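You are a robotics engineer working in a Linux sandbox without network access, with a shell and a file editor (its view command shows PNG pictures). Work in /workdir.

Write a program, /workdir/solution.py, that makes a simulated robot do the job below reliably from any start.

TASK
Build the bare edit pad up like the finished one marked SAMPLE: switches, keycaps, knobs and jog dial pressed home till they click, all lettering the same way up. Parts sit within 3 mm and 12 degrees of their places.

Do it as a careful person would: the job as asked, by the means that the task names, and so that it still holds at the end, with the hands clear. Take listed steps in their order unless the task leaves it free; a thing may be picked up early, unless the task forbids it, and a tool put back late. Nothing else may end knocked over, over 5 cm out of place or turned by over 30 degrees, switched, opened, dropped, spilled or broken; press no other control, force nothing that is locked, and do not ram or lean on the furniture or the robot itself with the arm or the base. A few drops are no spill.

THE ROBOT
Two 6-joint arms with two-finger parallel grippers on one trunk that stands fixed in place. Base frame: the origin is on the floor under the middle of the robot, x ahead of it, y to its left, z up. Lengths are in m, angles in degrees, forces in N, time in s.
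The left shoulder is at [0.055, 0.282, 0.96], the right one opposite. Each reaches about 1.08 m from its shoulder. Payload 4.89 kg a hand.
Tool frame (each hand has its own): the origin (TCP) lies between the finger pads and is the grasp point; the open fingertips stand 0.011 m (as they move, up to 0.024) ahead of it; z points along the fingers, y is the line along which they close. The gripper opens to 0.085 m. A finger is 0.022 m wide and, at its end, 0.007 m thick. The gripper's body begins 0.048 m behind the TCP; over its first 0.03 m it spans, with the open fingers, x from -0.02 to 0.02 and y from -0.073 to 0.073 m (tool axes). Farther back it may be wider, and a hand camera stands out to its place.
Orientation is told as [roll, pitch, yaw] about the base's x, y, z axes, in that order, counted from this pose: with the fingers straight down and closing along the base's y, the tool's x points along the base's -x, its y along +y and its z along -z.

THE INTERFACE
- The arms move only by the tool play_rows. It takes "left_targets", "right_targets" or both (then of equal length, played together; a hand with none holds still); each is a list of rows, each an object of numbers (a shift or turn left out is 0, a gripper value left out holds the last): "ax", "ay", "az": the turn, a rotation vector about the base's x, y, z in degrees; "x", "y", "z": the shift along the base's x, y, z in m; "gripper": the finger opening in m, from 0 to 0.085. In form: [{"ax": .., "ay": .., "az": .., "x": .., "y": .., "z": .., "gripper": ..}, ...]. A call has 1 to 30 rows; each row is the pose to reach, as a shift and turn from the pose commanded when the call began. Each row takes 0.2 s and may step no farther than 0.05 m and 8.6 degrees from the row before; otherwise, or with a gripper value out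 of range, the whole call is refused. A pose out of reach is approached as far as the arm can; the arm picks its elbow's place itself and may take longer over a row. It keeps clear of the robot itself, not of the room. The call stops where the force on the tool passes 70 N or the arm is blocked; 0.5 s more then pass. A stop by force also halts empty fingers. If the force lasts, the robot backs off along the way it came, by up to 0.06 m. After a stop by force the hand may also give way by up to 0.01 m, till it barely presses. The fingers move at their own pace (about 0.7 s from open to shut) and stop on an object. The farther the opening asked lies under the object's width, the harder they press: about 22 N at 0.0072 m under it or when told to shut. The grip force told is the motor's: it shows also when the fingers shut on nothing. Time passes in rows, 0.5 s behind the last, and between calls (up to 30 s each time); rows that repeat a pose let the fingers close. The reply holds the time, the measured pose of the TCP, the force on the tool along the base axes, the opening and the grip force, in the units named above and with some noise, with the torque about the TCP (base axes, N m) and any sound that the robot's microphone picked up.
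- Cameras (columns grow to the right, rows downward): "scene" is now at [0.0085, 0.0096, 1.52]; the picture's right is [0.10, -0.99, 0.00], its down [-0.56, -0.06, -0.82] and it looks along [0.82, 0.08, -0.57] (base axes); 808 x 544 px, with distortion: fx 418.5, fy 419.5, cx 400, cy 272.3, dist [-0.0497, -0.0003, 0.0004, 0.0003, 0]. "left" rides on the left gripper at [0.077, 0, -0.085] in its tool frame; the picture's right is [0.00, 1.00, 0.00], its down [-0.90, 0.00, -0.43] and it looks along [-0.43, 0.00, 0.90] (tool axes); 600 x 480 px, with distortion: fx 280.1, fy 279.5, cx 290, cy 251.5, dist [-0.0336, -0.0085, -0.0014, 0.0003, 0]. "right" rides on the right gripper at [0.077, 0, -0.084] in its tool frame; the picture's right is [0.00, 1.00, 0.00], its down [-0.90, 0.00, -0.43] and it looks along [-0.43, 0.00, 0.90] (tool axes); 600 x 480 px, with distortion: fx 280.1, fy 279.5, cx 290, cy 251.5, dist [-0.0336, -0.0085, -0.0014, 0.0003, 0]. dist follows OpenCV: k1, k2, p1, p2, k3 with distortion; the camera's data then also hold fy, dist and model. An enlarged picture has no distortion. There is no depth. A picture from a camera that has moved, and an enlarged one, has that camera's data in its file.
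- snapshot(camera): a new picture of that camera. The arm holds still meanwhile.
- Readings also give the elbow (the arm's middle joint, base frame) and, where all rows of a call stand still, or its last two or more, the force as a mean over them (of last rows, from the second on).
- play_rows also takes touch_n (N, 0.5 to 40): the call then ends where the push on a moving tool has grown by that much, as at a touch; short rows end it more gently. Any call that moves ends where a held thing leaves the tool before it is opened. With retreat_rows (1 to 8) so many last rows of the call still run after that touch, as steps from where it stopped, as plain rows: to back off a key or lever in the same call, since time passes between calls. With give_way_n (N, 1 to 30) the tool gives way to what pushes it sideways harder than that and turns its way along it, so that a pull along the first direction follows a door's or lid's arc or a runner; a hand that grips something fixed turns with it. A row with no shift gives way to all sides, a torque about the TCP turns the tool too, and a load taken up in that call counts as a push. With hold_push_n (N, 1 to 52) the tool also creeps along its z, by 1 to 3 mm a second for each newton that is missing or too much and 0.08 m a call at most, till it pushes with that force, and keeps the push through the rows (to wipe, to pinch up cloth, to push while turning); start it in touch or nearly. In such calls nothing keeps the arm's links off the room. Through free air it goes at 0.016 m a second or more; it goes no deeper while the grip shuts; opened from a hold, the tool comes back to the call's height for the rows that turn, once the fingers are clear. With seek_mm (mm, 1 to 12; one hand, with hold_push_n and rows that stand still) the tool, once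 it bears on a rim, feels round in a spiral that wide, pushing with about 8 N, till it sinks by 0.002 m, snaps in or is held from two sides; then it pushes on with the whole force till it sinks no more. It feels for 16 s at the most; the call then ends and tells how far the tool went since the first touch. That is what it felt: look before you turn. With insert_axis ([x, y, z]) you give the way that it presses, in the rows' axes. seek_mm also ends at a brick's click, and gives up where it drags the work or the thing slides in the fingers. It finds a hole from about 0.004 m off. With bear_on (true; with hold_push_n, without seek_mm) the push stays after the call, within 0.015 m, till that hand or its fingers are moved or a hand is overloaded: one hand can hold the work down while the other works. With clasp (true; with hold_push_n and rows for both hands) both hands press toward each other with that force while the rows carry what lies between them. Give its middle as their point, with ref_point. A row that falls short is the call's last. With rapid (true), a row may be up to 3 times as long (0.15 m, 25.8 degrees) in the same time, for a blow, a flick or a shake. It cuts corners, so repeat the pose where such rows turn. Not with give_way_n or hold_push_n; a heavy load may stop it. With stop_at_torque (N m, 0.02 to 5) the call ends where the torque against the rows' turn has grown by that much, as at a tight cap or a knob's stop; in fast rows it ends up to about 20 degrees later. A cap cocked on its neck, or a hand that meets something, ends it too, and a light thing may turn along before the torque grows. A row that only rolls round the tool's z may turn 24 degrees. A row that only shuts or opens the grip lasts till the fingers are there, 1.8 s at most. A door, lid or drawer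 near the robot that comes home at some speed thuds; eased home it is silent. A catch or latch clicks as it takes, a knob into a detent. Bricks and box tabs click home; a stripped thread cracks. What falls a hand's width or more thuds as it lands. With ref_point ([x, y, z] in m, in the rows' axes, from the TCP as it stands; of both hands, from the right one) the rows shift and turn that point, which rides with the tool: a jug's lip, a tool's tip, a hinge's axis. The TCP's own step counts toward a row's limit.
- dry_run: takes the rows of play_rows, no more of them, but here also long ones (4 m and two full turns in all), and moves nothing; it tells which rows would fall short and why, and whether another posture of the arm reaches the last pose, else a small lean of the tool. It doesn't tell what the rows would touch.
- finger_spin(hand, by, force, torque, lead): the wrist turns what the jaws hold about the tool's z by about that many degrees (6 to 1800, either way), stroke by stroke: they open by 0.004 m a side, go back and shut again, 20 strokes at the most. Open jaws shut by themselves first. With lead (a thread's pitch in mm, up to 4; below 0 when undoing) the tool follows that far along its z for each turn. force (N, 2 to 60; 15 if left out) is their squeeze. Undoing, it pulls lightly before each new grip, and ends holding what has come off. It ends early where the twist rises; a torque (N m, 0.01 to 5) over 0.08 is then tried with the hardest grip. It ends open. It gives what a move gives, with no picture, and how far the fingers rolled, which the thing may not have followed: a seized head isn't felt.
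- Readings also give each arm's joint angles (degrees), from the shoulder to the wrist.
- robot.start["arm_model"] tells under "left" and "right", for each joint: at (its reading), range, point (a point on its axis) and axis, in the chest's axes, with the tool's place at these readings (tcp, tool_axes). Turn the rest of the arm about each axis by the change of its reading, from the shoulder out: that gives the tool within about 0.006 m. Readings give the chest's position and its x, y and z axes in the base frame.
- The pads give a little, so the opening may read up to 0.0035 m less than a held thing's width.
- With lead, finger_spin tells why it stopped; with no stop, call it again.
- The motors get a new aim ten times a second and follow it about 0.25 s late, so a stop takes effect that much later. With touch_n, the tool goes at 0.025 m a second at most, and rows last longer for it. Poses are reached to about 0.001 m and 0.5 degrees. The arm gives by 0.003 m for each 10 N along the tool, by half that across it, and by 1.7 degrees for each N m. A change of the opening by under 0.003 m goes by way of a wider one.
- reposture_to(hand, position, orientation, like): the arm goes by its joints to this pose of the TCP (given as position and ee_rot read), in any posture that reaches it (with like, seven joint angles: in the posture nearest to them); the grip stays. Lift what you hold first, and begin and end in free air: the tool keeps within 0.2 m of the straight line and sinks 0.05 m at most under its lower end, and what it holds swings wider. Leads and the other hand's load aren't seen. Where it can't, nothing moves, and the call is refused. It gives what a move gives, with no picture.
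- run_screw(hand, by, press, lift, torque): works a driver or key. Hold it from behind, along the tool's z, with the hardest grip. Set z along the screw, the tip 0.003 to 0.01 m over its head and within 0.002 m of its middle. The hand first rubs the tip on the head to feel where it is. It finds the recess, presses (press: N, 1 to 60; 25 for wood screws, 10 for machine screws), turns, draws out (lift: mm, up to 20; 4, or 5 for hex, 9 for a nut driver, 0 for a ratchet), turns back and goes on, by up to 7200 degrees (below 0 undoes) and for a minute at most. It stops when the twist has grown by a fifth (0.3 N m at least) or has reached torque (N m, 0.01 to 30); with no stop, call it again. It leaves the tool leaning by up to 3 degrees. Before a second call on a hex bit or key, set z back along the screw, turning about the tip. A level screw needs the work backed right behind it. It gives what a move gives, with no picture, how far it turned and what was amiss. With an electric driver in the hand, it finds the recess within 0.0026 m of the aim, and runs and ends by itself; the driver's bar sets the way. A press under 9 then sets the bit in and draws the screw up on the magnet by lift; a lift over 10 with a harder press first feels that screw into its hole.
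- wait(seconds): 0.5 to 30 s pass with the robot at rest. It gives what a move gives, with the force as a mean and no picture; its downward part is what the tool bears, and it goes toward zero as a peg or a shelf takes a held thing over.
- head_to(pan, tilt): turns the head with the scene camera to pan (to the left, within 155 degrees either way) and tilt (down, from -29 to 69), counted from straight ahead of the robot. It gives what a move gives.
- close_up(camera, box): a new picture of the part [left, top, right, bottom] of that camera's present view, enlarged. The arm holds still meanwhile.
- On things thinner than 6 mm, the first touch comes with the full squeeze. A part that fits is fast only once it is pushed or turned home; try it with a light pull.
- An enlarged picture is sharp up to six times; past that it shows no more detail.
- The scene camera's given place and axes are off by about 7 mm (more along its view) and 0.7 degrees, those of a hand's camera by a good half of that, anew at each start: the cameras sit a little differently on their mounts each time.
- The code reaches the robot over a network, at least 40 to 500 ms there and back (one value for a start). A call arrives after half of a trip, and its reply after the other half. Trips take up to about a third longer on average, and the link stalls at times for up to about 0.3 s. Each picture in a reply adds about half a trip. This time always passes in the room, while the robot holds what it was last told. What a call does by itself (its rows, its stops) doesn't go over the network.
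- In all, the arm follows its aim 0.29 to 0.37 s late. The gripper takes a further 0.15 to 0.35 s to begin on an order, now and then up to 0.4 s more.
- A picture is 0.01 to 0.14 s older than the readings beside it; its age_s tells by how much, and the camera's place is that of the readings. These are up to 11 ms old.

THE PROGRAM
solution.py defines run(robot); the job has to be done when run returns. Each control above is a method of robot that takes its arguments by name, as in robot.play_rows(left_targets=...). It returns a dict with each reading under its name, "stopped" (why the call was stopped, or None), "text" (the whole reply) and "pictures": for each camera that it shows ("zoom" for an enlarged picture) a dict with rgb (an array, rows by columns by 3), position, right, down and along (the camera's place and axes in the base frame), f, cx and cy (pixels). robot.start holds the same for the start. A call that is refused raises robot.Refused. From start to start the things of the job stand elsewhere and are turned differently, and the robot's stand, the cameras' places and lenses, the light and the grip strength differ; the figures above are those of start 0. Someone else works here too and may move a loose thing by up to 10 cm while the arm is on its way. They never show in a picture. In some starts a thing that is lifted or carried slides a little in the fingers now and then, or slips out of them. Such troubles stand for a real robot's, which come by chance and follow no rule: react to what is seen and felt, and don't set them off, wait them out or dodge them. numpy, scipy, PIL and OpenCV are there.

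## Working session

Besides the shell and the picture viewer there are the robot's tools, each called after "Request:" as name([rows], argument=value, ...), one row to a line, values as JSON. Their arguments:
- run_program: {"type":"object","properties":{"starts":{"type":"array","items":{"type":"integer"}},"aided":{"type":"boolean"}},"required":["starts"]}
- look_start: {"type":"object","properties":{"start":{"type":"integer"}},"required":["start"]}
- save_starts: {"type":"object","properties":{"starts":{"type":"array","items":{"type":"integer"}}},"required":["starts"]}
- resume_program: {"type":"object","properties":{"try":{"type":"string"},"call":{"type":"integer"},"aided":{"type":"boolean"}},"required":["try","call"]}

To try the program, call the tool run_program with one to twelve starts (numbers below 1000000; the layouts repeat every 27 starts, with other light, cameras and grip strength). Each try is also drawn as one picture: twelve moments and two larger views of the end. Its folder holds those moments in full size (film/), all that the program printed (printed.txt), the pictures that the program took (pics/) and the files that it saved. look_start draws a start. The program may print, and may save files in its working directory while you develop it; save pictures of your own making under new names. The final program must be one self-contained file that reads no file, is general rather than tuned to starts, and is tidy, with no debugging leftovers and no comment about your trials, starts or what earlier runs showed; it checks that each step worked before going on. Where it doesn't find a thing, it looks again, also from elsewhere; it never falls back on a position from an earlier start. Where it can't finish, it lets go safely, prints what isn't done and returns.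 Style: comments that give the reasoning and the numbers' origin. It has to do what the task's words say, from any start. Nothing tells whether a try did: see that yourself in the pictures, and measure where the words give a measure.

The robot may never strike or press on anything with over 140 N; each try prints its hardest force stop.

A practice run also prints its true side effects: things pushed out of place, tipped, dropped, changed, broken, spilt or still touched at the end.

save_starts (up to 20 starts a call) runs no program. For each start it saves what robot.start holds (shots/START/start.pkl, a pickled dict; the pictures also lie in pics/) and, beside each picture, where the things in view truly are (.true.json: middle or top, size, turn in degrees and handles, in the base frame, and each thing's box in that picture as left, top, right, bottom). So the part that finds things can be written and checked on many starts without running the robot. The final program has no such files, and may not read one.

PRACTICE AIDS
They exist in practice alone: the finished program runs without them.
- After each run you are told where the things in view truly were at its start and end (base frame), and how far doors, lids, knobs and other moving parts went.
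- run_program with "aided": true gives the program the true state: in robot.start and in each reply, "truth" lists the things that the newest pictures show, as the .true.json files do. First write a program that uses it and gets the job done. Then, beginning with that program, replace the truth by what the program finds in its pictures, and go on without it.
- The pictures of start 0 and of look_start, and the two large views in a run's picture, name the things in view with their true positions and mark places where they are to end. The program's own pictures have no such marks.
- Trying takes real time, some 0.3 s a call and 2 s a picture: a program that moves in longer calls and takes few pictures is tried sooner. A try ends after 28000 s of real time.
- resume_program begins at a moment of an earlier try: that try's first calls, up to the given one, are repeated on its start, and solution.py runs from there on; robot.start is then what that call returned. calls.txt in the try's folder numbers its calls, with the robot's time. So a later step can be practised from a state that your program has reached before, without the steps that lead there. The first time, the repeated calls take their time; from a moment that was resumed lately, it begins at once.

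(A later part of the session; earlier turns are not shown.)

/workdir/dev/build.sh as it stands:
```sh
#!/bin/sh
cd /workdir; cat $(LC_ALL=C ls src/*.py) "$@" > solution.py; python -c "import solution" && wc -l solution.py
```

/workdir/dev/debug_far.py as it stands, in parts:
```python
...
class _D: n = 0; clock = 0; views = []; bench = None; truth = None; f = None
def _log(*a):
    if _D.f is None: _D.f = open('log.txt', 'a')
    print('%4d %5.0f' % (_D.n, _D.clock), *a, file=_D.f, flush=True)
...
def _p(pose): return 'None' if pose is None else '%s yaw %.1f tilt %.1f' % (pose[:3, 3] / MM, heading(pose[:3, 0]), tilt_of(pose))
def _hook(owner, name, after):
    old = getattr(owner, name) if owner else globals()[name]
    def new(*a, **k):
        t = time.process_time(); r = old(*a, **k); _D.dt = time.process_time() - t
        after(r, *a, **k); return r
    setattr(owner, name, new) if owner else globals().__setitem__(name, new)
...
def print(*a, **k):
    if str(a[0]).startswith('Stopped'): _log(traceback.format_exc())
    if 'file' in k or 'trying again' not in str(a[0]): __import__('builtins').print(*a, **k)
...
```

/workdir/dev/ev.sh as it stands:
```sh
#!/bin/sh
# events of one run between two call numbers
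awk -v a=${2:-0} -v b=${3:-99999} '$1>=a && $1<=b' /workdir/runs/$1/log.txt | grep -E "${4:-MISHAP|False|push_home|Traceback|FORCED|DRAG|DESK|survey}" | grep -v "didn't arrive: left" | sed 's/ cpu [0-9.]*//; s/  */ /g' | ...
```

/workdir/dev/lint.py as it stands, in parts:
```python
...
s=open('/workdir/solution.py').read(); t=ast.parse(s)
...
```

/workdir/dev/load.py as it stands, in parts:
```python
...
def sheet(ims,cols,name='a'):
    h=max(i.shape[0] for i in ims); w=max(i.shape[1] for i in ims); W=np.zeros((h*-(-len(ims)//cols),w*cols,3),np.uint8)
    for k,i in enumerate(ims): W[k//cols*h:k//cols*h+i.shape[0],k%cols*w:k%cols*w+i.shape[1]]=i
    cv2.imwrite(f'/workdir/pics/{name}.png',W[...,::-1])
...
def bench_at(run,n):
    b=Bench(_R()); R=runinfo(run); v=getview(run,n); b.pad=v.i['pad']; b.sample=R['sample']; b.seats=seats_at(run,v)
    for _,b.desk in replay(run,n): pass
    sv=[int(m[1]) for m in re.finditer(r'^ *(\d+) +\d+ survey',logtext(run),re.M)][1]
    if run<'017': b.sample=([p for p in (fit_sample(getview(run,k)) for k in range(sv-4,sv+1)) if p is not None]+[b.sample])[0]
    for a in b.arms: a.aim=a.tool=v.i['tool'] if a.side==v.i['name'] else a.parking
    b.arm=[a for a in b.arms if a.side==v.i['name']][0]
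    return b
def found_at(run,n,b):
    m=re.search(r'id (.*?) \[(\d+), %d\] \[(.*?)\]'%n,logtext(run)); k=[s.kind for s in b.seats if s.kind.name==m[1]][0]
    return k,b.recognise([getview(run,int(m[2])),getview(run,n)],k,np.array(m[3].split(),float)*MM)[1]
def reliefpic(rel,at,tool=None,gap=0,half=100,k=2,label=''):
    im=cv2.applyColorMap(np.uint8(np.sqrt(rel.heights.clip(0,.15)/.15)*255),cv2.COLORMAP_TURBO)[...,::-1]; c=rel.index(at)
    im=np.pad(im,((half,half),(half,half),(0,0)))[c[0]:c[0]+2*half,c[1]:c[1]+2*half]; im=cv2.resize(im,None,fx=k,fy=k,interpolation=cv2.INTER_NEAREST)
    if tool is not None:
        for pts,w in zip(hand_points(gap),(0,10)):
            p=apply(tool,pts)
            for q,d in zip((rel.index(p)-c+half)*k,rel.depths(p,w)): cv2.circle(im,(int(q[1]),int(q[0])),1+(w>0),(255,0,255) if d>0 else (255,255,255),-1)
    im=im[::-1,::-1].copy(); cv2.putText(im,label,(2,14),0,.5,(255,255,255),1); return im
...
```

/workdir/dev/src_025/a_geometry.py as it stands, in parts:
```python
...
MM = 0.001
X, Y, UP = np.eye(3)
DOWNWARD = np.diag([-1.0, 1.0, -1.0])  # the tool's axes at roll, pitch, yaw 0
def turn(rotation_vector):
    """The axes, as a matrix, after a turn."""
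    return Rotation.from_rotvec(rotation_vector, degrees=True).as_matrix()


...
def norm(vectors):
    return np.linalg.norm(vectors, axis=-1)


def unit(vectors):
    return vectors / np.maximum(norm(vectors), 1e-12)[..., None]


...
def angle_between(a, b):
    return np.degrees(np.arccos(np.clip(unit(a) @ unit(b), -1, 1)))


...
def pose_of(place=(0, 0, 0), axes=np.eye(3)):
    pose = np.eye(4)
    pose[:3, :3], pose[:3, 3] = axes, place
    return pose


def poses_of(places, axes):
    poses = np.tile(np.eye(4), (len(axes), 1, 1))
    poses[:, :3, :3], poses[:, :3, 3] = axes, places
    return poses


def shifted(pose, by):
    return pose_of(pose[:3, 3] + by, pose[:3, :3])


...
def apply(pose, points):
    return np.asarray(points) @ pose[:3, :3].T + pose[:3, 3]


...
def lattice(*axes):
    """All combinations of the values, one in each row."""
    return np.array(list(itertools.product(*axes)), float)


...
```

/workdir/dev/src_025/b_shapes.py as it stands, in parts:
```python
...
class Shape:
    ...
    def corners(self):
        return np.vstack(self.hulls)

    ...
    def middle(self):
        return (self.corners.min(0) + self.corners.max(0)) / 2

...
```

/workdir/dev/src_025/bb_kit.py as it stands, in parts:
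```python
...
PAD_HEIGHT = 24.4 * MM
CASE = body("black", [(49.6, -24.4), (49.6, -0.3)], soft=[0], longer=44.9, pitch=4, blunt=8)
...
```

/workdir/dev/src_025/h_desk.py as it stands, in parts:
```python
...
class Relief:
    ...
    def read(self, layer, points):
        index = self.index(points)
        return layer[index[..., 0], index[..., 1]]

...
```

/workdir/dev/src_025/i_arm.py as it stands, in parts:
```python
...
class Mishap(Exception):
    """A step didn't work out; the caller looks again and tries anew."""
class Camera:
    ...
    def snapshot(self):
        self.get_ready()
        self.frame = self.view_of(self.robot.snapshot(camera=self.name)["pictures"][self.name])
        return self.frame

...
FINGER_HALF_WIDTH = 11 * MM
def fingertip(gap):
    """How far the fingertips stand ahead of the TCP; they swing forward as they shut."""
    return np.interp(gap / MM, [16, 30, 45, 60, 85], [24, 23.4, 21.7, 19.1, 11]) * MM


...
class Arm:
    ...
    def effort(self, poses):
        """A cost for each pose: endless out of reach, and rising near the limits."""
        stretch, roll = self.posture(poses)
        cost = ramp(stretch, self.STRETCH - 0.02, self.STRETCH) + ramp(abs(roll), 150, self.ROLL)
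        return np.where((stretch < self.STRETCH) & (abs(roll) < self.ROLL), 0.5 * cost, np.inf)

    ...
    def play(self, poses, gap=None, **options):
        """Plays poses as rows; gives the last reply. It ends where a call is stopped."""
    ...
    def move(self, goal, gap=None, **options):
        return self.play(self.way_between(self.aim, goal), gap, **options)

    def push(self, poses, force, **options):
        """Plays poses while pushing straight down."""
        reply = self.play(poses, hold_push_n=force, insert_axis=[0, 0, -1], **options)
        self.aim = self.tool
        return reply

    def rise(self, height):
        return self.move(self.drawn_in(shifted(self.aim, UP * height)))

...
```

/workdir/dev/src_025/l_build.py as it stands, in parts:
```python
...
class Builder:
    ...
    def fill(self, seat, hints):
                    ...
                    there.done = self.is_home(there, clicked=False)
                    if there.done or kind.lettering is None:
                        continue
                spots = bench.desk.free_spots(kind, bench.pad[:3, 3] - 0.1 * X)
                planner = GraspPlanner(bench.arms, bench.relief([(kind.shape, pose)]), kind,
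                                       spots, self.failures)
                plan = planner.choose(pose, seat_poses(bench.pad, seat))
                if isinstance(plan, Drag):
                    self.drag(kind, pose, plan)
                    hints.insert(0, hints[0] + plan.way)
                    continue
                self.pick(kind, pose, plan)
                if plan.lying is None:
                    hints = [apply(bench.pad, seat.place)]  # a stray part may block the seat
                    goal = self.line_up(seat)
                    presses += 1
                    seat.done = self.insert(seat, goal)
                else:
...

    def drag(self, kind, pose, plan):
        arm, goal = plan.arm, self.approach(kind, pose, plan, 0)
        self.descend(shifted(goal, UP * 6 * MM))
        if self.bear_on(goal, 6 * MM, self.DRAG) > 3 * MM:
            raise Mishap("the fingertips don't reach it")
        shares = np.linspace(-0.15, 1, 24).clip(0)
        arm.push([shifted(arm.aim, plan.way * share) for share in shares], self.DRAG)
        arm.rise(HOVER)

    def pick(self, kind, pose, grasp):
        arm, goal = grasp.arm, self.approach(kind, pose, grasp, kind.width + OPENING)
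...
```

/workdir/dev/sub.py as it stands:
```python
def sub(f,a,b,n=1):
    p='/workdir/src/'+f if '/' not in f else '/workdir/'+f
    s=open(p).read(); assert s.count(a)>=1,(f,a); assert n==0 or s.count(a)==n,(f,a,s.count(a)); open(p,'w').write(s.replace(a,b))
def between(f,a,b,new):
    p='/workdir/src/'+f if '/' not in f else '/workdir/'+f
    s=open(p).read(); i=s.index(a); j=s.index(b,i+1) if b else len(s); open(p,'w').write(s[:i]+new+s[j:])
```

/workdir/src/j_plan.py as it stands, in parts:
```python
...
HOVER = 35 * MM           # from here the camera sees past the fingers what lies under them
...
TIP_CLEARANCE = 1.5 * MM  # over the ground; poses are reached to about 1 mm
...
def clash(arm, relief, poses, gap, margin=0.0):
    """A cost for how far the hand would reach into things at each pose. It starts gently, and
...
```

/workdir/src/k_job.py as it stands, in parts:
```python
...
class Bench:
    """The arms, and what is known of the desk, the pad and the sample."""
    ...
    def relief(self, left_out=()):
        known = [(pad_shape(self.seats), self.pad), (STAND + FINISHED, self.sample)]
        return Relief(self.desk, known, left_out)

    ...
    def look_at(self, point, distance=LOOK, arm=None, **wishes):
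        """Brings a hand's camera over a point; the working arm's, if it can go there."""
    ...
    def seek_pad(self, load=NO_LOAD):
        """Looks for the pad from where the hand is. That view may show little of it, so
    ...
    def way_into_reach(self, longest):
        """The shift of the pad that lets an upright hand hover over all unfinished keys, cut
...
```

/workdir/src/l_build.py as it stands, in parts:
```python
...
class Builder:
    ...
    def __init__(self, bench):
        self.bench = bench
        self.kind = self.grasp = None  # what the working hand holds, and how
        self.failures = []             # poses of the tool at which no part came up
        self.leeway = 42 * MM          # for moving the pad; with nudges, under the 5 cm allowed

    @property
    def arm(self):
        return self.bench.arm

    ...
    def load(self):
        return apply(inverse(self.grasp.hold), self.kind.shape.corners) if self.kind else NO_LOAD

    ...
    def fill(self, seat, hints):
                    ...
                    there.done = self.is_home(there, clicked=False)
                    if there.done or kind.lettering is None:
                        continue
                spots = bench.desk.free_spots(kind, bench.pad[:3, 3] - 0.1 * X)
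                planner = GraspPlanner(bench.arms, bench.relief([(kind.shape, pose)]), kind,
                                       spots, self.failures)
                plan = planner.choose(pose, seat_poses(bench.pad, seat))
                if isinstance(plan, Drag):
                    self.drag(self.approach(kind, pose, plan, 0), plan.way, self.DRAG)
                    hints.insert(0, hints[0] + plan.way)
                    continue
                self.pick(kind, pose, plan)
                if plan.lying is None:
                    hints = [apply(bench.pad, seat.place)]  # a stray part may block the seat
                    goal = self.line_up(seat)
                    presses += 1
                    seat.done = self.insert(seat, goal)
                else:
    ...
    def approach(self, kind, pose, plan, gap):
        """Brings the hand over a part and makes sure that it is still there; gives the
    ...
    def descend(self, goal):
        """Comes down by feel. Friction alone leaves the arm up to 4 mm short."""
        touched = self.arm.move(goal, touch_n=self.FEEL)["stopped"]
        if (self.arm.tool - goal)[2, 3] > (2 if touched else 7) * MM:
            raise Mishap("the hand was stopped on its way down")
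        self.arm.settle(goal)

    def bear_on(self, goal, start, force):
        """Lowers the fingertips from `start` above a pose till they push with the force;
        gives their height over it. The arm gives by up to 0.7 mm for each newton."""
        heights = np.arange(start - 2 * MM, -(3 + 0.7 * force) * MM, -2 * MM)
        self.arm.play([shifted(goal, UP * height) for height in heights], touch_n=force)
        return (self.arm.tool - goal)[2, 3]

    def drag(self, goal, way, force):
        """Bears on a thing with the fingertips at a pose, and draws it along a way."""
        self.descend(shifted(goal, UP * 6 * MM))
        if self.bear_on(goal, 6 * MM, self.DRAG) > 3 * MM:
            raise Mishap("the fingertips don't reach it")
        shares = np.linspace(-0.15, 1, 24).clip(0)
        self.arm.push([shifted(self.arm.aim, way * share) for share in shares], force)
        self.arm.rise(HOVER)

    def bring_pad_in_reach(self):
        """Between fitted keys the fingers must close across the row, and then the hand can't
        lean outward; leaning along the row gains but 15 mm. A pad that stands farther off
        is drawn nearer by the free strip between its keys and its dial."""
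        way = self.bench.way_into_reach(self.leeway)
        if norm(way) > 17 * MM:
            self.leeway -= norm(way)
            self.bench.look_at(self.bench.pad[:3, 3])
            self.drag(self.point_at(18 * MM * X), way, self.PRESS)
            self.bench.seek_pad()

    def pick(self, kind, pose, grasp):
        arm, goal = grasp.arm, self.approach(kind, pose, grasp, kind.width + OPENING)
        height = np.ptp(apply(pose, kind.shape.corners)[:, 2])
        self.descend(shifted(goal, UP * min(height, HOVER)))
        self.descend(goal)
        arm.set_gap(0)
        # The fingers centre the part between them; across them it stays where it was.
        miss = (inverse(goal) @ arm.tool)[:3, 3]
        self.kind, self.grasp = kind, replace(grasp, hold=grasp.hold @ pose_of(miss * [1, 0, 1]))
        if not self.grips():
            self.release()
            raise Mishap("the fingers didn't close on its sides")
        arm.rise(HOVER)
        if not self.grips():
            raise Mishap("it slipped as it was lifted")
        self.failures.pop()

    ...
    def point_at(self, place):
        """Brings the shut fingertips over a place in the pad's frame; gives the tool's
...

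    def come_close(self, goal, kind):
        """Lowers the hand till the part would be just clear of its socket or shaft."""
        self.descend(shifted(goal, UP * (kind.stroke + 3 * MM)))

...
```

View /workdir/pics/a.png

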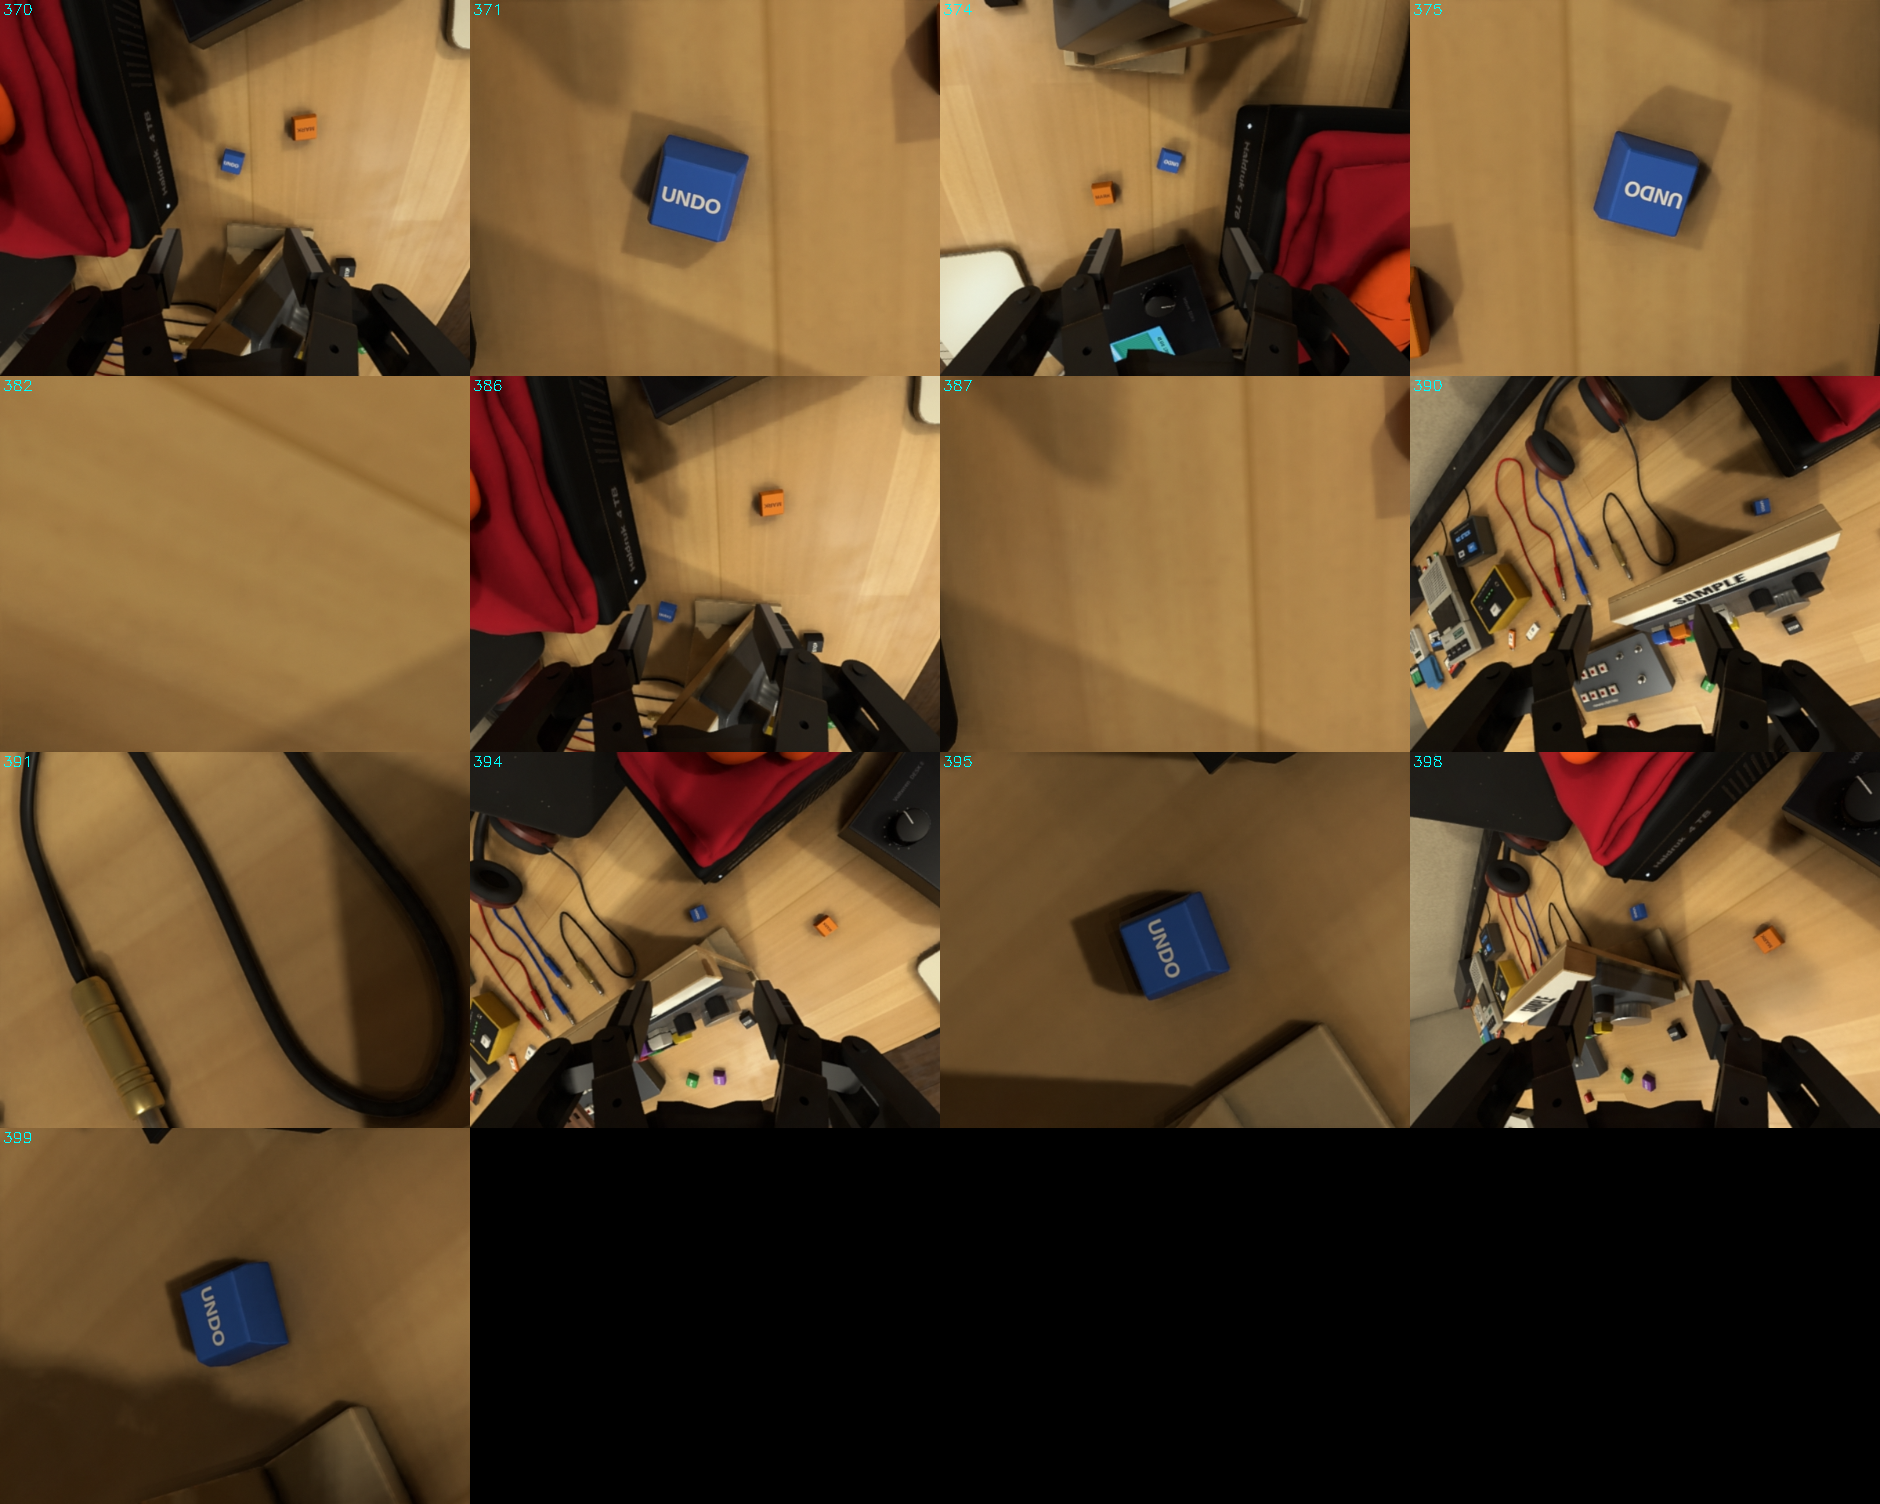

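```bash
cd /workdir && export OMP_NUM_THREADS=1; dev/ev.sh 027_start122 0 9999 "grasp.*seat|press" 120 | head -30; cat > dev/tbehind.py <<'EOF'
exec(open('/workdir/dev/load.py').read())
run='027_start145'; b=bench_at(run,410); k,pose=found_at(run,410,b); rel=b.relief([(k.shape,pose)]); arm=b.arms[1]
point=apply(pose,UP*.0113)
yaws,leans,sides=lattice(range(0,360,5),range(-75,76,5),(-40,-30,-15,0,15,30,40)).T
axes=turn(np.outer(yaws,UP))@turn(np.outer(leans,Y))@turn(np.outer(sides,X))@DOWNWARD
edge=-np.sign(leans)[:,None]*(FINGER_HALF_WIDTH-MM)
poses=poses_of(point-edge*axes[...,0]-fingertip(0)*axes[...,2]+UP*(.007*abs(np.sin(np.radians(sides))))[:,None],axes)
e=arm.effort(poses)+arm.effort(pose_of(UP*HOVER)@poses); c=clash(arm,rel,poses,0,margin=-MM)
for L in range(25,76,5):
  for S in (0,1):
    m=(abs(leans)==L)&((sides!=0)==S); i=np.flatnonzero(m)[(e+c)[m].argmin()]; print(L,yaws[i],leans[i],sides[i],'%.1f %.1f'%(e[i],c[i]),end=' | ')
  print()
i=(e+c+100*(sides!=0)).argmin()
sheet([reliefpic(rel,point,poses[i],0,half=250,k=2)],1)
EOF
python dev/tbehind.py
```

```text
 79 114 grasp switch left cost 0.5 seat slant 3 lean 3 tip [2. 0. 7.] stretch 0.790 roll 32 clash 0.0
 104 149 press switch True end [-0.3 0.1 0.5] : it sank and bears again, or is held from two 
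 130 185 grasp switch left cost 3.3 seat slant 6 lean 6 tip [0. 2. 7.5] stretch 0.625 roll -64 clash 0.0
 149 216 press switch True end [-0.3 0.3 0.2] : it sank and bears again, or is held from two 
 179 253 grasp switch left cost 6.6 seat slant 6 lean 6 tip [-0. -2. 7.5] stretch 0.683 roll -22 clash 0.0
 197 285 press switch True end [-0.1 0.1 0.1] : it sank and bears again, or is held from two 
 209 299 grasp switch left cost 7.0 seat slant 6 lean 6 tip [2. 0. 7.5] stretch 0.798 roll 37 clash 0.0
 229 332 press switch True end [ 0.1 -0.3 0.2] : it sank and bears again, or is held from two 
 245 350 grasp switch left cost 0.0 seat slant 0 lean 0 tip [0. 0. 6.4] stretch 0.678 roll 43 clash 0.0
 262 374 press switch True end [-0. -0.2 0.5] : it sank and bears again, or is held from two 
 274 384 grasp switch left cost 0.0 seat slant 0 lean 0 tip [0. 0. 6.4] stretch 0.638 roll 24 clash 0.0
 293 411 press switch True end [-0.1 -0.2 0.2] : it sank and bears again, or is held from two 
 321 447 grasp switch left cost 0.0 seat slant 0 lean 0 tip [-0. -0. 6.4] stretch 0.756 roll -16 clash 0.0
 336 472 press switch True end [-0.4 0.3 0. ] : it sank and bears again, or is held from two 
 364 505 grasp switch left cost 0.3 seat slant 0 lean 0 tip [-2. 0. 6.4] stretch 0.631 roll 25 clash 1.2
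 380 534 press switch True end [-0.1 -0. 0.1] : it sank and bears again, or is held from two 
 392 545 grasp blue keycap left cost 0.9 seat slant 3 lean 3 tip [0. 0. 2.1] stretch 0.717 roll -62 clash 0.0
 407 570 press blue keycap True end [-0.5 -0.3 -0.3] : it sank and bears again, or is held from two 
 442 620 grasp orange keycap left cost 4.8 seat slant 6 lean 6 tip [-2. 0. 2.6] stretch 0.709 roll 69 clash 0.0
 465 654 press orange keycap True end [-0.1 0.1 0.4] : it sank and bears again, or is held from two 
 477 664 grasp purple keycap left cost 7.6 seat slant 12 lean 12 tip [1.8 0. 3.8] stretch 0.741 roll -37 clash 0.0
 494 691 press purple keycap True end [-0.1 0. -0.2] : it sank and bears again, or is held from two 
 528 730 grasp white keycap left cost 11.1 seat slant 18 lean 18 tip [ 1.4 -0. 4.9] stretch 0.774 roll -42 clash 0.0
 694 1012 grasp white keycap left cost 11.1 seat slant 18 lean 18 tip [1.4 0. 4.9] stretch 0.627 roll -55 clash 0.0
 709 1038 press white keycap True end [-0.7 -0.3 -0.1] : it sank and bears again, or is held from two 
 721 1049 grasp red keycap left cost 0.6 seat slant 3 lean 3 tip [0. 0. 2.1] stretch 0.787 roll 16 clash 0.0
 738 1077 press red keycap True end [ 0.1 -0.1 0. ] : it sank and bears again, or is held from two 
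 774 1128 grasp green keycap left cost 0.0 seat slant 0 lean 0 tip [ 0. -0. 1.5] stretch 0.756 roll -40 clash 0.0
 795 1164 press green keycap True end [-0.4 0.4 -0.2] : it sank and bears again, or is held from two 
 839 1225 grasp black keycap left cost 0.0 seat slant 0 lean 0 tip [ 0. -0. 1.5] stretch 0.780 roll -36 clash 0.0
25 30.0 -25.0 0.0 0.6 76.5 | 25 0.0 -25.0 -40.0 inf inf | 
30 0.0 -30.0 0.0 0.0 inf | 30 0.0 -30.0 -40.0 inf inf | 
35 0.0 -35.0 0.0 0.0 inf | 35 0.0 -35.0 -40.0 inf inf | 
40 0.0 -40.0 0.0 0.0 inf | 40 0.0 -40.0 -40.0 inf inf | 
45 0.0 -45.0 0.0 0.0 inf | 45 0.0 -45.0 -40.0 inf inf | 
50 0.0 -50.0 0.0 0.0 inf | 50 0.0 -50.0 -40.0 inf inf | 
55 0.0 -55.0 0.0 0.0 inf | 55 0.0 -55.0 -40.0 inf inf | 
60 0.0 -60.0 0.0 0.0 inf | 60 0.0 -60.0 -40.0 inf inf | 
65 0.0 -65.0 0.0 0.0 inf | 65 0.0 -65.0 -40.0 inf inf | 
70 0.0 -70.0 0.0 0.0 inf | 70 0.0 -70.0 -40.0 inf inf | 
75 0.0 -75.0 0.0 0.0 inf | 75 0.0 -75.0 -40.0 inf inf | 
```

View /workdir/pics/a.png

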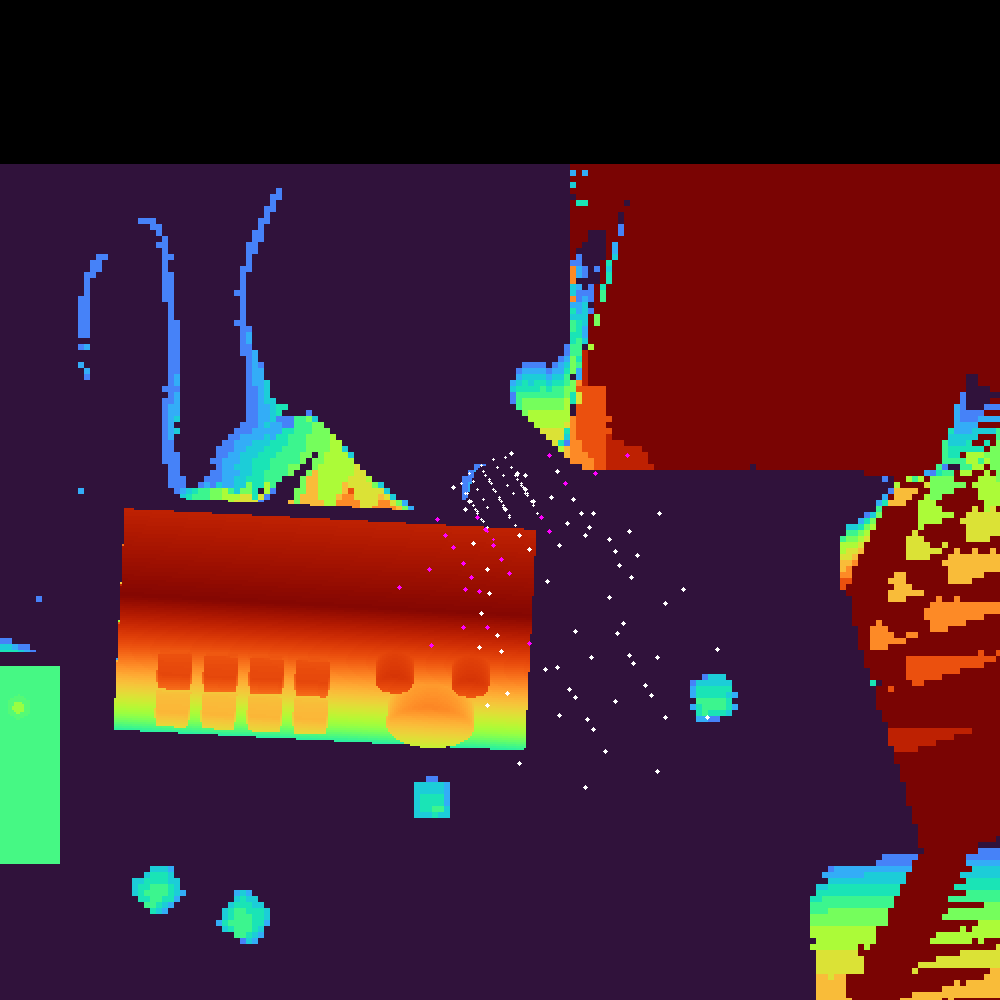

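```bash
cd /workdir && cat > /tmp/e.py <<'EOF'
exec(open('/workdir/dev/sub.py').read())
sub('l_build.py', '''                    self.drag(self.approach(kind, pose, plan, 0), plan.way, self.DRAG)
''', '''                    self.drag(kind, pose, plan)
''')
sub('l_build.py', '''        self.leeway = 42 * MM          # for moving the pad; with nudges, under the 5 cm allowed
''', '''        self.leeway = 40 * MM          # for moving the pad; with slack, under the 5 cm allowed
''')
between('l_build.py', '    def drag(self, goal, way, force):', '    def pick(self, kind, pose, grasp):', '''    def drag(self, kind, pose, plan):
        arm, goal = plan.arm, self.approach(kind, pose, plan, 0)
        self.descend(shifted(goal, UP * 6 * MM))
        if self.bear_on(goal, 6 * MM, self.DRAG) > 3 * MM:
            raise Mishap("the fingertips don't reach it")
        shares = np.linspace(-0.15, 1, 24).clip(0)
        arm.push([shifted(arm.aim, plan.way * share) for share in shares], self.DRAG)
        arm.rise(HOVER)

''')
sub('l_build.py', '''    def come_close(self, goal, kind):
''', '''    def bring_pad_in_reach(self):
        """Between fitted keys the fingers must close across the row. The hand can't lean
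        outward then, and leaning along the row gains it only some 20 mm. So the fingertips
        hook behind a pad that stands farther off, and draw it nearer by its middle."""
        bench = self.bench
        way = bench.way_into_reach(self.leeway)
        if norm(way) < 17 * MM:
            return
        self.leeway -= norm(way)
        outline = CASE.corners.max(0)[:2] + FINGER_HALF_WIDTH + TIP_CLEARANCE
        behind = -way @ bench.pad[:3, :3]
        # Down to a third of the pad's height, they still pass over loose parts.
        place = behind / max(abs(behind[:2]) / outline) - UP * PAD_HEIGHT / 3
        bench.look_at(apply(bench.pad, place))
        goal = self.point_at(place)
        self.descend(goal)
        slack = unit(way) * FINGER_HALF_WIDTH / 2
        self.arm.move(shifted(goal, slack + way), touch_n=self.PRESS)
        self.arm.rise(HOVER)
        bench.seek_pad()

    def come_close(self, goal, kind):
''')
EOF
python /tmp/e.py && cat dev/debug.py - > dev/debug_far.py <<'EOF'
DROP_RATE = {'cap': 0}
_old_way = Bench.way_into_reach
def _way(s, l):
    r = _old_way(s, l)
    if 'truth' in s.robot.start and not hasattr(_D, 'pushed') and sum(x.done for x in s.seats) >= (9 if s.pad[1, 3] > .12 else 1):
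        _D.pushed = True; r = np.array([.033, -.015 if s.pad[1, 3] > .12 else 0, 0]); _D.builder.leeway += norm(r); _log('PUSHING AWAY')
    if norm(r) > .011: _log('  way', r / MM, 'leeway %.0f' % (l / MM), _p(s.pad))
    return r
Bench.way_into_reach = _way
_hook(Arm, 'move', lambda r, s, g, gap=None, touch_n=0: touch_n == 12 and _log('  DRAGGED', (s.tool - g)[:3, 3] / MM, r[s.side + '_force'], r['stopped']))
EOF
dev/build.sh && python dev/lint.py; awk 'length>100' src/*.py; dev/build.sh dev/debug_far.py
```

```text
2311 solution.py
once: ['run', '__add__']
once: []
once attr: []
imports: []
triple blanks [] trailing ws 0 ' pad is built up.")\n'
2423 solution.py
```

Request:
run_program(starts=[122,145,127,131], aided=true)

```text
start 122: the program ran to its end; ended at 1100 s after 816 calls; force stops 0; side effects: none; picture: runs/028_start122/film.png
truly, at the start (base frame, m): bare edit pad middle [0.895, 0.1, 0.798], turned -90.0 degrees; key switch middle [0.907, 0.266, 0.787], turned -107.0 degrees; rec keycap middle [0.831, -0.055, 0.786], turned -97.0 degrees; key switch middle [0.787, 0.297, 0.787], turned -65.0 degrees; play keycap middle [0.786, -0.223, 0.786], turned 95.0 degrees; key switch middle [0.774, 0.387, 0.787], turned 32.0 degrees; stop keycap middle [0.833, -0.185, 0.786], turned 114.0 degrees; key switch middle [0.943, 0.226, 0.787], turned 28.0 degrees; loop keycap middle [0.806, 0.078, 0.786], turned 142.0 degrees; key switch middle [0.807, 0.183, 0.787], turned -145.0 degrees; undo keycap middle [0.773, -0.007, 0.786], turned -173.0 degrees; key switch middle [0.875, 0.431, 0.787], turned -101.0 degrees; mark keycap middle [0.991, -0.01, 0.786], turned -133.0 degrees; key switch middle [0.767, 0.189, 0.787], turned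 106.0 degrees; solo keycap middle [0.786, -0.103, 0.786], turned -63.0 degrees; key switch middle [0.981, 0.37, 0.787], turned -49.0 degrees
truly, at the end (base frame, m): bare edit pad middle [0.9, 0.1, 0.798], turned -90.0 degrees; key switch middle [0.88, 0.128, 0.807], turned -180.0 degrees; rec keycap middle [0.88, 0.174, 0.817], turned -90.0 degrees; key switch middle [0.88, 0.105, 0.807], turned 0.0 degrees; play keycap middle [0.88, 0.151, 0.817], turned -90.0 degrees; key switch middle [0.88, 0.174, 0.807], turned 0.0 degrees; stop keycap middle [0.88, 0.128, 0.817], turned -90.0 degrees; loop keycap middle [0.88, 0.105, 0.817], turned -90.0 degrees; key switch middle [0.92, 0.151, 0.807], turned -90.0 degrees; undo keycap middle [0.92, 0.174, 0.817], turned -90.0 degrees; mark keycap middle [0.92, 0.151, 0.817], turned -90.0 degrees; key switch middle [0.92, 0.174, 0.807], turned 90.0 degrees; solo keycap middle [0.92, 0.128, 0.817], turned -90.0 degrees; key switch middle [0.92, 0.105, 0.807], turned 180.0 degrees; save keycap middle [0.92, 0.105, 0.817], turned -90.0 degrees; small pad knob middle [0.929, 0.064, 0.814], turned 158.0 degrees
The pad is built up.

start 145: the program ran to its end; ended at 1490 s after 1108 calls; force stops 0; side effects: none; picture: runs/028_start145/film.png
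truly, at the start (base frame, m): bare edit pad middle [0.895, 0.15, 0.798], turned -90.0 degrees; key switch middle [0.947, 0.379, 0.787], turned -162.0 degrees; rec keycap middle [0.796, 0.168, 0.786], turned -174.0 degrees; key switch middle [0.824, 0.265, 0.787], turned -41.0 degrees; play keycap middle [0.831, 0.007, 0.786], turned 130.0 degrees; key switch middle [0.892, 0.555, 0.787], turned -7.0 degrees; stop keycap middle [0.875, -0.13, 0.786], turned -87.0 degrees; key switch middle [0.779, 0.049, 0.787], turned 12.0 degrees; loop keycap middle [0.997, 0.254, 0.786], turned -118.0 degrees; key switch middle [0.804, 0.49, 0.787], turned 141.0 degrees; undo keycap middle [0.984, -0.246, 0.786], turned 163.0 degrees; key switch middle [0.78, 0.223, 0.787], turned 83.0 degrees; mark keycap middle [0.926, -0.272, 0.786], turned 5.0 degrees; key switch middle [0.99, 0.167, 0.787], turned 120.0 degrees; solo keycap middle [0.817, -0.037, 0.786], turned -31.0 degrees; key switch middle [0.811, 0.129, 0.787], turned -106.0 degrees
truly, at the end (base frame, m): bare edit pad middle [0.898, 0.149, 0.798], turned -91.0 degrees; key switch middle [0.919, 0.177, 0.807], turned -91.0 degrees; rec keycap middle [0.879, 0.223, 0.817], turned -91.0 degrees; key switch middle [0.878, 0.154, 0.807], turned 0.0 degrees; play keycap middle [0.879, 0.2, 0.817], turned -91.0 degrees; key switch middle [0.879, 0.2, 0.807], turned -90.0 degrees; stop keycap middle [0.879, 0.177, 0.817], turned -90.0 degrees; key switch middle [0.879, 0.177, 0.807], turned 89.0 degrees; loop keycap middle [0.878, 0.154, 0.817], turned -91.0 degrees; key switch middle [0.879, 0.223, 0.807], turned 90.0 degrees; undo keycap middle [0.919, 0.223, 0.817], turned -91.0 degrees; key switch middle [0.918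, 0.154, 0.807], turned 0.0 degrees; mark keycap middle [0.919, 0.2, 0.817], turned -91.0 degrees; key switch middle [0.919, 0.2, 0.807], turned 180.0 degrees; solo keycap middle [0.919, 0.177, 0.817], turned -91.0 degrees; key switch middle [0.919, 0.223, 0.807], turned -91.0 degrees
The pad is built up.

start 127: the program ran to its end; ended at 1571 s after 980 calls; force stops 0; side effects: none; picture: runs/028_start127/film.png
truly, at the start (base frame, m): bare edit pad middle [0.862, 0.0, 0.798], turned 56.0 degrees; key switch middle [0.87, 0.355, 0.787], turned -24.0 degrees; rec keycap middle [0.865, -0.172, 0.786], turned -77.0 degrees; key switch middle [0.948, 0.382, 0.787], turned 4.0 degrees; play keycap middle [0.827, -0.382, 0.786], turned 85.0 degrees; key switch middle [0.847, 0.309, 0.787], turned -133.0 degrees; stop keycap middle [0.824, -0.177, 0.786], turned -139.0 degrees; key switch middle [0.995, 0.043, 0.787], turned -149.0 degrees; loop keycap middle [0.799, -0.138, 0.786], turned -80.0 degrees; key switch middle [0.799, 0.309, 0.787], turned 100.0 degrees; undo keycap middle [0.86, -0.294, 0.786], turned -92.0 degrees; key switch middle [0.921, 0.201, 0.787], turned 95.0 degrees; mark keycap middle [0.822, -0.291, 0.786], turned -19.0 degrees; key switch middle [0.991, -0.056, 0.787], turned 112.0 degrees; solo keycap middle [0.782, -0.207, 0.786], turned 91.0 degrees; key switch middle [0.777, 0.179, 0.787], turned 172.0 degrees
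truly, at the end (base frame, m): bare edit pad middle [0.879, -0.034, 0.798], turned 52.0 degrees; rec keycap middle [0.849, -0.105, 0.817], turned 52.0 degrees; play keycap middle [0.863, -0.087, 0.817], turned 52.0 degrees; key switch middle [0.849, -0.105, 0.807], turned -129.0 degrees; stop keycap middle [0.878, -0.069, 0.817], turned 52.0 degrees; loop keycap middle [0.892, -0.051, 0.817], turned 52.0 degrees; undo keycap middle [0.818, -0.08, 0.817], turned 52.0 degrees; mark keycap middle [0.832, -0.062, 0.817], turned 52.0 degrees; key switch middle [0.818, -0.08, 0.807], turned 142.0 degrees; solo keycap middle [0.846, -0.044, 0.817], turned 52.0 degrees; save keycap middle [0.86, -0.026, 0.817], turned 52.0 degrees; small pad knob middle [0.902, 0.042, 0.814], turned 113.0 degrees; small pad knob middle [0.879, 0.012, 0.814], turned 71.0 degrees; jog dial middle [0.927, -0.002, 0.814], turned -73.0 degrees; c two piano key middle [0.638, -0.597, 0.67], turned to -0.0 degrees (shut 0.0, open 3.0); d two piano key middle [0.637, -0.622, 0.67], turned to -0.0 degrees (shut 0.0, open 3.0)
truly, parts that move: c two piano key turns from 0 (shut) to 3 (open) degrees: -0 at the start, -0 to -0 on the way, -0 at the end; d two piano key turns from 0 (shut) to 3 (open) degrees: -0 at the start, -0 to -0 on the way, -0 at the end
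The pad is built up.

start 131: the program ran to its end; ended at 1587 s after 983 calls; force stops 0; side effects: none; picture: runs/028_start131/film.png
truly, at the start (base frame, m): bare edit pad middle [0.895, 0.1, 0.798], turned -90.0 degrees; key switch middle [0.949, 0.235, 0.787], turned -126.0 degrees; rec keycap middle [0.804, 0.132, 0.786], turned -117.0 degrees; key switch middle [0.877, -0.046, 0.787], turned -121.0 degrees; play keycap middle [0.814, 0.171, 0.786], turned -21.0 degrees; key switch middle [0.907, 0.428, 0.787], turned -169.0 degrees; stop keycap middle [0.814, -0.314, 0.786], turned 70.0 degrees; key switch middle [0.81, -0.039, 0.787], turned -9.0 degrees; loop keycap middle [0.775, -0.067, 0.786], turned -87.0 degrees; undo keycap middle [0.77, -0.218, 0.786], turned 141.0 degrees; key switch middle [0.928, 0.29, 0.787], turned 97.0 degrees; mark keycap middle [0.81, -0.152, 0.786], turned 32.0 degrees; key switch middle [0.767, 0.288, 0.787], turned 154.0 degrees; solo keycap middle [0.819, -0.072, 0.786], turned -91.0 degrees; key switch middle [0.988, -0.002, 0.787], turned -23.0 degrees; save keycap middle [0.986, 0.066, 0.786], turned 124.0 degrees
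truly, at the end (base frame, m): bare edit pad middle [0.887, 0.072, 0.798], turned -89.0 degrees; rec keycap middle [0.866, 0.146, 0.817], turned -89.0 degrees; key switch middle [0.906, 0.146, 0.807], turned 1.0 degrees; play keycap middle [0.867, 0.123, 0.817], turned -89.0 degrees; stop keycap middle [0.867, 0.1, 0.817], turned -90.0 degrees; key switch middle [0.907, 0.077, 0.807], turned 1.0 degrees; loop keycap middle [0.867, 0.077, 0.817], turned -89.0 degrees; key switch middle [0.867, 0.1, 0.807], turned 1.0 degrees; undo keycap middle [0.906, 0.146, 0.817], turned -90.0 degrees; mark keycap middle [0.907, 0.123, 0.817], turned -89.0 degrees; key switch middle [0.867, 0.077, 0.807], turned 91.0 degrees; solo keycap middle [0.907, 0.1, 0.817], turned -89.0 degrees; save keycap middle [0.907, 0.077, 0.817], turned -89.0 degrees; small pad knob middle [0.918, -0.001, 0.814], turned 44.0 degrees; small pad knob middle [0.917, 0.037, 0.814], turned 30.0 degrees; jog dial middle [0.871, 0.017, 0.814], turned 105.0 degrees
The pad is built up.
```

```bash
cd /workdir && for s in 122 145 127 131; do echo == $s; dev/ev.sh 028_start$s 0 99999 "MISHAP|False|push_home|Traceback|DRAG| way |PUSH|moved \[ *-?[0-9][0-9]" 150; done
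```

```text
== 122
 82 107 PUSHING AWAY
 82 107 way [33. 0. 0.] leeway 40 [895.1 100. 804.2] yaw -90.0 tilt 0.0
 89 119 DRAGGED [-37.4 -0.3 -0.5] [0.7, 0.1, 0.2] stopped in row 1 (left hand): the force on the tool changed by as much as was asked; the commanded p
 122 158 way [-14.1 5.2 0. ] leeway 40 [900.9 99.5 804.2] yaw -89.9 tilt 0.0
 151 195 way [-15. 5.5 0. ] leeway 40 [900.9 99.6 804.2] yaw -90.0 tilt 0.0
 184 240 way [-14.1 5.2 0. ] leeway 40 [900.6 99.6 804.2] yaw -90.0 tilt 0.0
 215 284 way [-15. 5.5 0. ] leeway 40 [900.9 99.8 804.2] yaw -89.6 tilt 0.0
 244 327 way [-14.1 5.2 0. ] leeway 40 [900.6 99.8 804.2] yaw -90.0 tilt 0.0
 276 366 way [-14.1 5.2 0. ] leeway 40 [900.8 99.8 804.2] yaw -89.9 tilt 0.0
 320 430 way [-14.1 5.2 0. ] leeway 40 [900.7 99.8 804.2] yaw -89.9 tilt 0.0
 349 474 way [-14.1 5.2 0. ] leeway 40 [900.5 99.6 804.2] yaw -89.8 tilt 0.0
 372 510 way [-14.1 5.2 0. ] leeway 40 [900.5 99.6 804.2] yaw -89.8 tilt 0.0
 400 548 way [-14.1 5.2 0. ] leeway 40 [900.4 99.8 804.2] yaw -89.7 tilt 0.0
 416 570 MISHAP the arm didn't arrive: stopped in row 9 (left hand): the held thing left the tool; the commanded pose is now the measured one
 419 573 way [-14.1 5.2 0. ] leeway 40 [900.4 99.8 804.2] yaw -89.7 tilt 0.0
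 463 630 way [-15. 5.5 0. ] leeway 40 [900.6 99.5 804.2] yaw -89.8 tilt 0.0
 657 904 push_home black keycap True
== 145
 378 506 grasp blue keycap right DRAG [-48. 0. 0.] slant 15 lean 15 tip [-6.6 -7.1 14. ] stretch 0.780 roll 28 clash 3.7
 433 596 MISHAP the arm didn't arrive: stopped in row 9 (left hand): the held thing left the tool; the commanded pose is now the measured one
 485 667 PUSHING AWAY
 485 667 way [ 33. -15. 0.] leeway 40 [894.3 149.8 804. ] yaw -89.7 tilt 0.0
 495 680 DRAGGED [-31. 14.2 1.9] [0.0, -1.4, 2.1] stopped in row 1 (left hand): the force on the tool changed by as much as was asked; the commanded p
 516 714 MISHAP the arm didn't arrive: stopped in row 6 (right hand): the held thing left the tool; the commanded pose is now the measured one
 527 726 grasp orange keycap right DRAG [-48. 0. 0.] slant 10 lean 170 tip [ 1.8 -9.7 -1.8] stretch 0.766 roll -17 clash 0.1
 544 753 grasp orange keycap right DRAG [-48. 0. 0.] slant 0 lean 180 tip [ 0. 0. -0.1] stretch 0.753 roll -151 clash 0.0
 594 827 MISHAP the arm didn't arrive: stopped in row 15 (right hand): the held thing left the tool; the commanded pose is now the measured one
 925 1257 grasp yellow keycap left DRAG [-48. 0. 0.] slant 20 lean 20 tip [-8. 4.9 14.8] stretch 0.787 roll -147 clash 0.0
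== 127
 62 93 grasp switch right DRAG [-13. 7.5 0. ] slant 35 lean 35 tip [ 6.5 -4.9 20.5] stretch 0.791 roll 152 clash 0.0
 109 176 pad 109 True 0.82 moved [ 27.2 -29.8 0. ] -3.75
 127 202 PUSHING AWAY
 127 202 way [33. 0. 0.] leeway 40 [890.2 -29.1 803.8] yaw 51.7 tilt 0.0
 136 215 DRAGGED [-33.7 0.4 2.1] [1.6, 0.0, 2.7] stopped in row 1 (right hand): the force on the tool changed by as much as was asked; the commanded p
 160 255 way [-22.9 -10.1 0. ] leeway 40 [891.4 -30. 803.8] yaw 52.5 tilt 0.0
 168 274 DRAGGED [10.7 4.1 4.2] [0.2, -0.4, -0.1] stopped in row 1 (right hand): the force on the tool changed by as much as was asked; the commanded 
 171 276 pad 171 False 0.34 moved [0. 0. 0.] 0.00
 171 276 pad 171 False 0.34 moved [0. 0. 0.] 0.00
 174 290 pad 174 True 0.78 moved [-12.5 -3.2 0. ] -0.10
 202 332 way [-10.1 -4.5 0. ] leeway 15 [879.7 -34.5 803.8] yaw 51.9 tilt 0.0
 222 368 way [-10.1 -4.5 0. ] leeway 15 [879.7 -34.5 803.8] yaw 51.9 tilt 0.0
 652 1064 grasp white keycap right DRAG [-24. 41.6 0. ] slant 40 lean 40 tip [-7.5 1.4 17.8] stretch 0.793 roll -41 clash 3.9
== 131
 95 165 pad 95 True 0.73 moved [-11.6 -27.6 0. ] 0.90
 112 191 PUSHING AWAY
 112 191 way [33. 0. 0.] leeway 40 [883.4 72.4 804.9] yaw -89.4 tilt 0.0
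 120 205 DRAGGED [-36.2 -0.3 -1.3] [0.6, 0.5, -1.0] stopped in row 1 (left hand): the force on the tool changed by as much as was asked; the commanded
 155 263 way [-13.9 5.6 0. ] leeway 40 [886.6 71.7 804.9] yaw -89.6 tilt 0.0
 186 311 way [-13.9 5.6 0. ] leeway 40 [886.6 71.6 804.9] yaw -89.6 tilt 0.0
 223 364 way [-14.8 6. 0. ] leeway 40 [886.6 71.7 804.9] yaw -89.6 tilt 0.0
 253 409 way [-13.9 5.6 0. ] leeway 40 [887.1 71.5 804.9] yaw -89.7 tilt 0.0
 274 450 way [-13.9 5.6 0. ] leeway 40 [887.1 71.5 804.9] yaw -89.7 tilt 0.0
 306 500 way [-13.9 5.6 0. ] leeway 40 [886.4 71.3 804.9] yaw -89.6 tilt 0.0
 343 557 way [-13.9 5.6 0. ] leeway 40 [886.7 72.2 804.9] yaw -89.7 tilt 0.0
 391 634 way [-13.9 5.6 0. ] leeway 40 [886.6 71.6 804.9] yaw -89.6 tilt 0.0
 412 676 way [-13.9 5.6 0. ] leeway 40 [886.6 71.6 804.9] yaw -89.6 tilt 0.0
 448 732 way [-14.8 6. 0. ] leeway 40 [886.9 72.3 804.9] yaw -89.6 tilt 0.0
 470 770 way [-14.8 6. 0. ] leeway 40 [886.9 72.3 804.9] yaw -89.6 tilt 0.0
 499 818 MISHAP it has slid in the fingers
 504 828 way [-13.9 5.6 0. ] leeway 40 [885.9 71.8 804.9] yaw -89.8 tilt 0.0
 548 894 way [-13.9 5.6 0. ] leeway 40 [886.4 71.8 804.9] yaw -89.6 tilt 0.0
 789 1277 MISHAP it has slid in the fingers
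 945 1536 push_home jog dial True
```

```bash
cd /workdir && cat dev/debug.py - > dev/debug_exp.py <<'EOF'
DROP_RATE = {'cap': 0}
_old_move = Arm.move
def _move(s, goal, gap=None, **o):
    if o.get('touch_n') != 12: return _old_move(s, goal, gap, **o)
    a = s.aim; d = (goal - a)[:3, 3]
    if _D.stepwise:
        for t in np.linspace(0, 1, 9)[1:]:
            g = shifted(a, d * t); r = s.play([g] * 3); _log('  STEP', (s.tool - g)[:3, 3] / MM, r[s.side + '_force'], r['stopped'], 'slant %.0f' % angle_between(a[:3, 2], -UP))
    else:
        r = _old_move(s, goal, gap, touch_n=30); _log('  STEP all', (s.tool - goal)[:3, 3] / MM, r[s.side + '_force'], r['stopped'], 'slant %.0f' % angle_between(a[:3, 2], -UP))
    s.camera.snapshot()
    return r
Arm.move = _move
def _build(s):
    for _D.stepwise in (1, 0):
        for w in ([.033, -.005, 0], [-.033, .01, 0]):
            Bench.way_into_reach = lambda *a: np.array(w); s.bring_pad_in_reach(); _log('STEP pad', _p(s.bench.pad))
Builder.build = _build
EOF
dev/build.sh dev/debug_exp.py
```

```text
2431 solution.py
```

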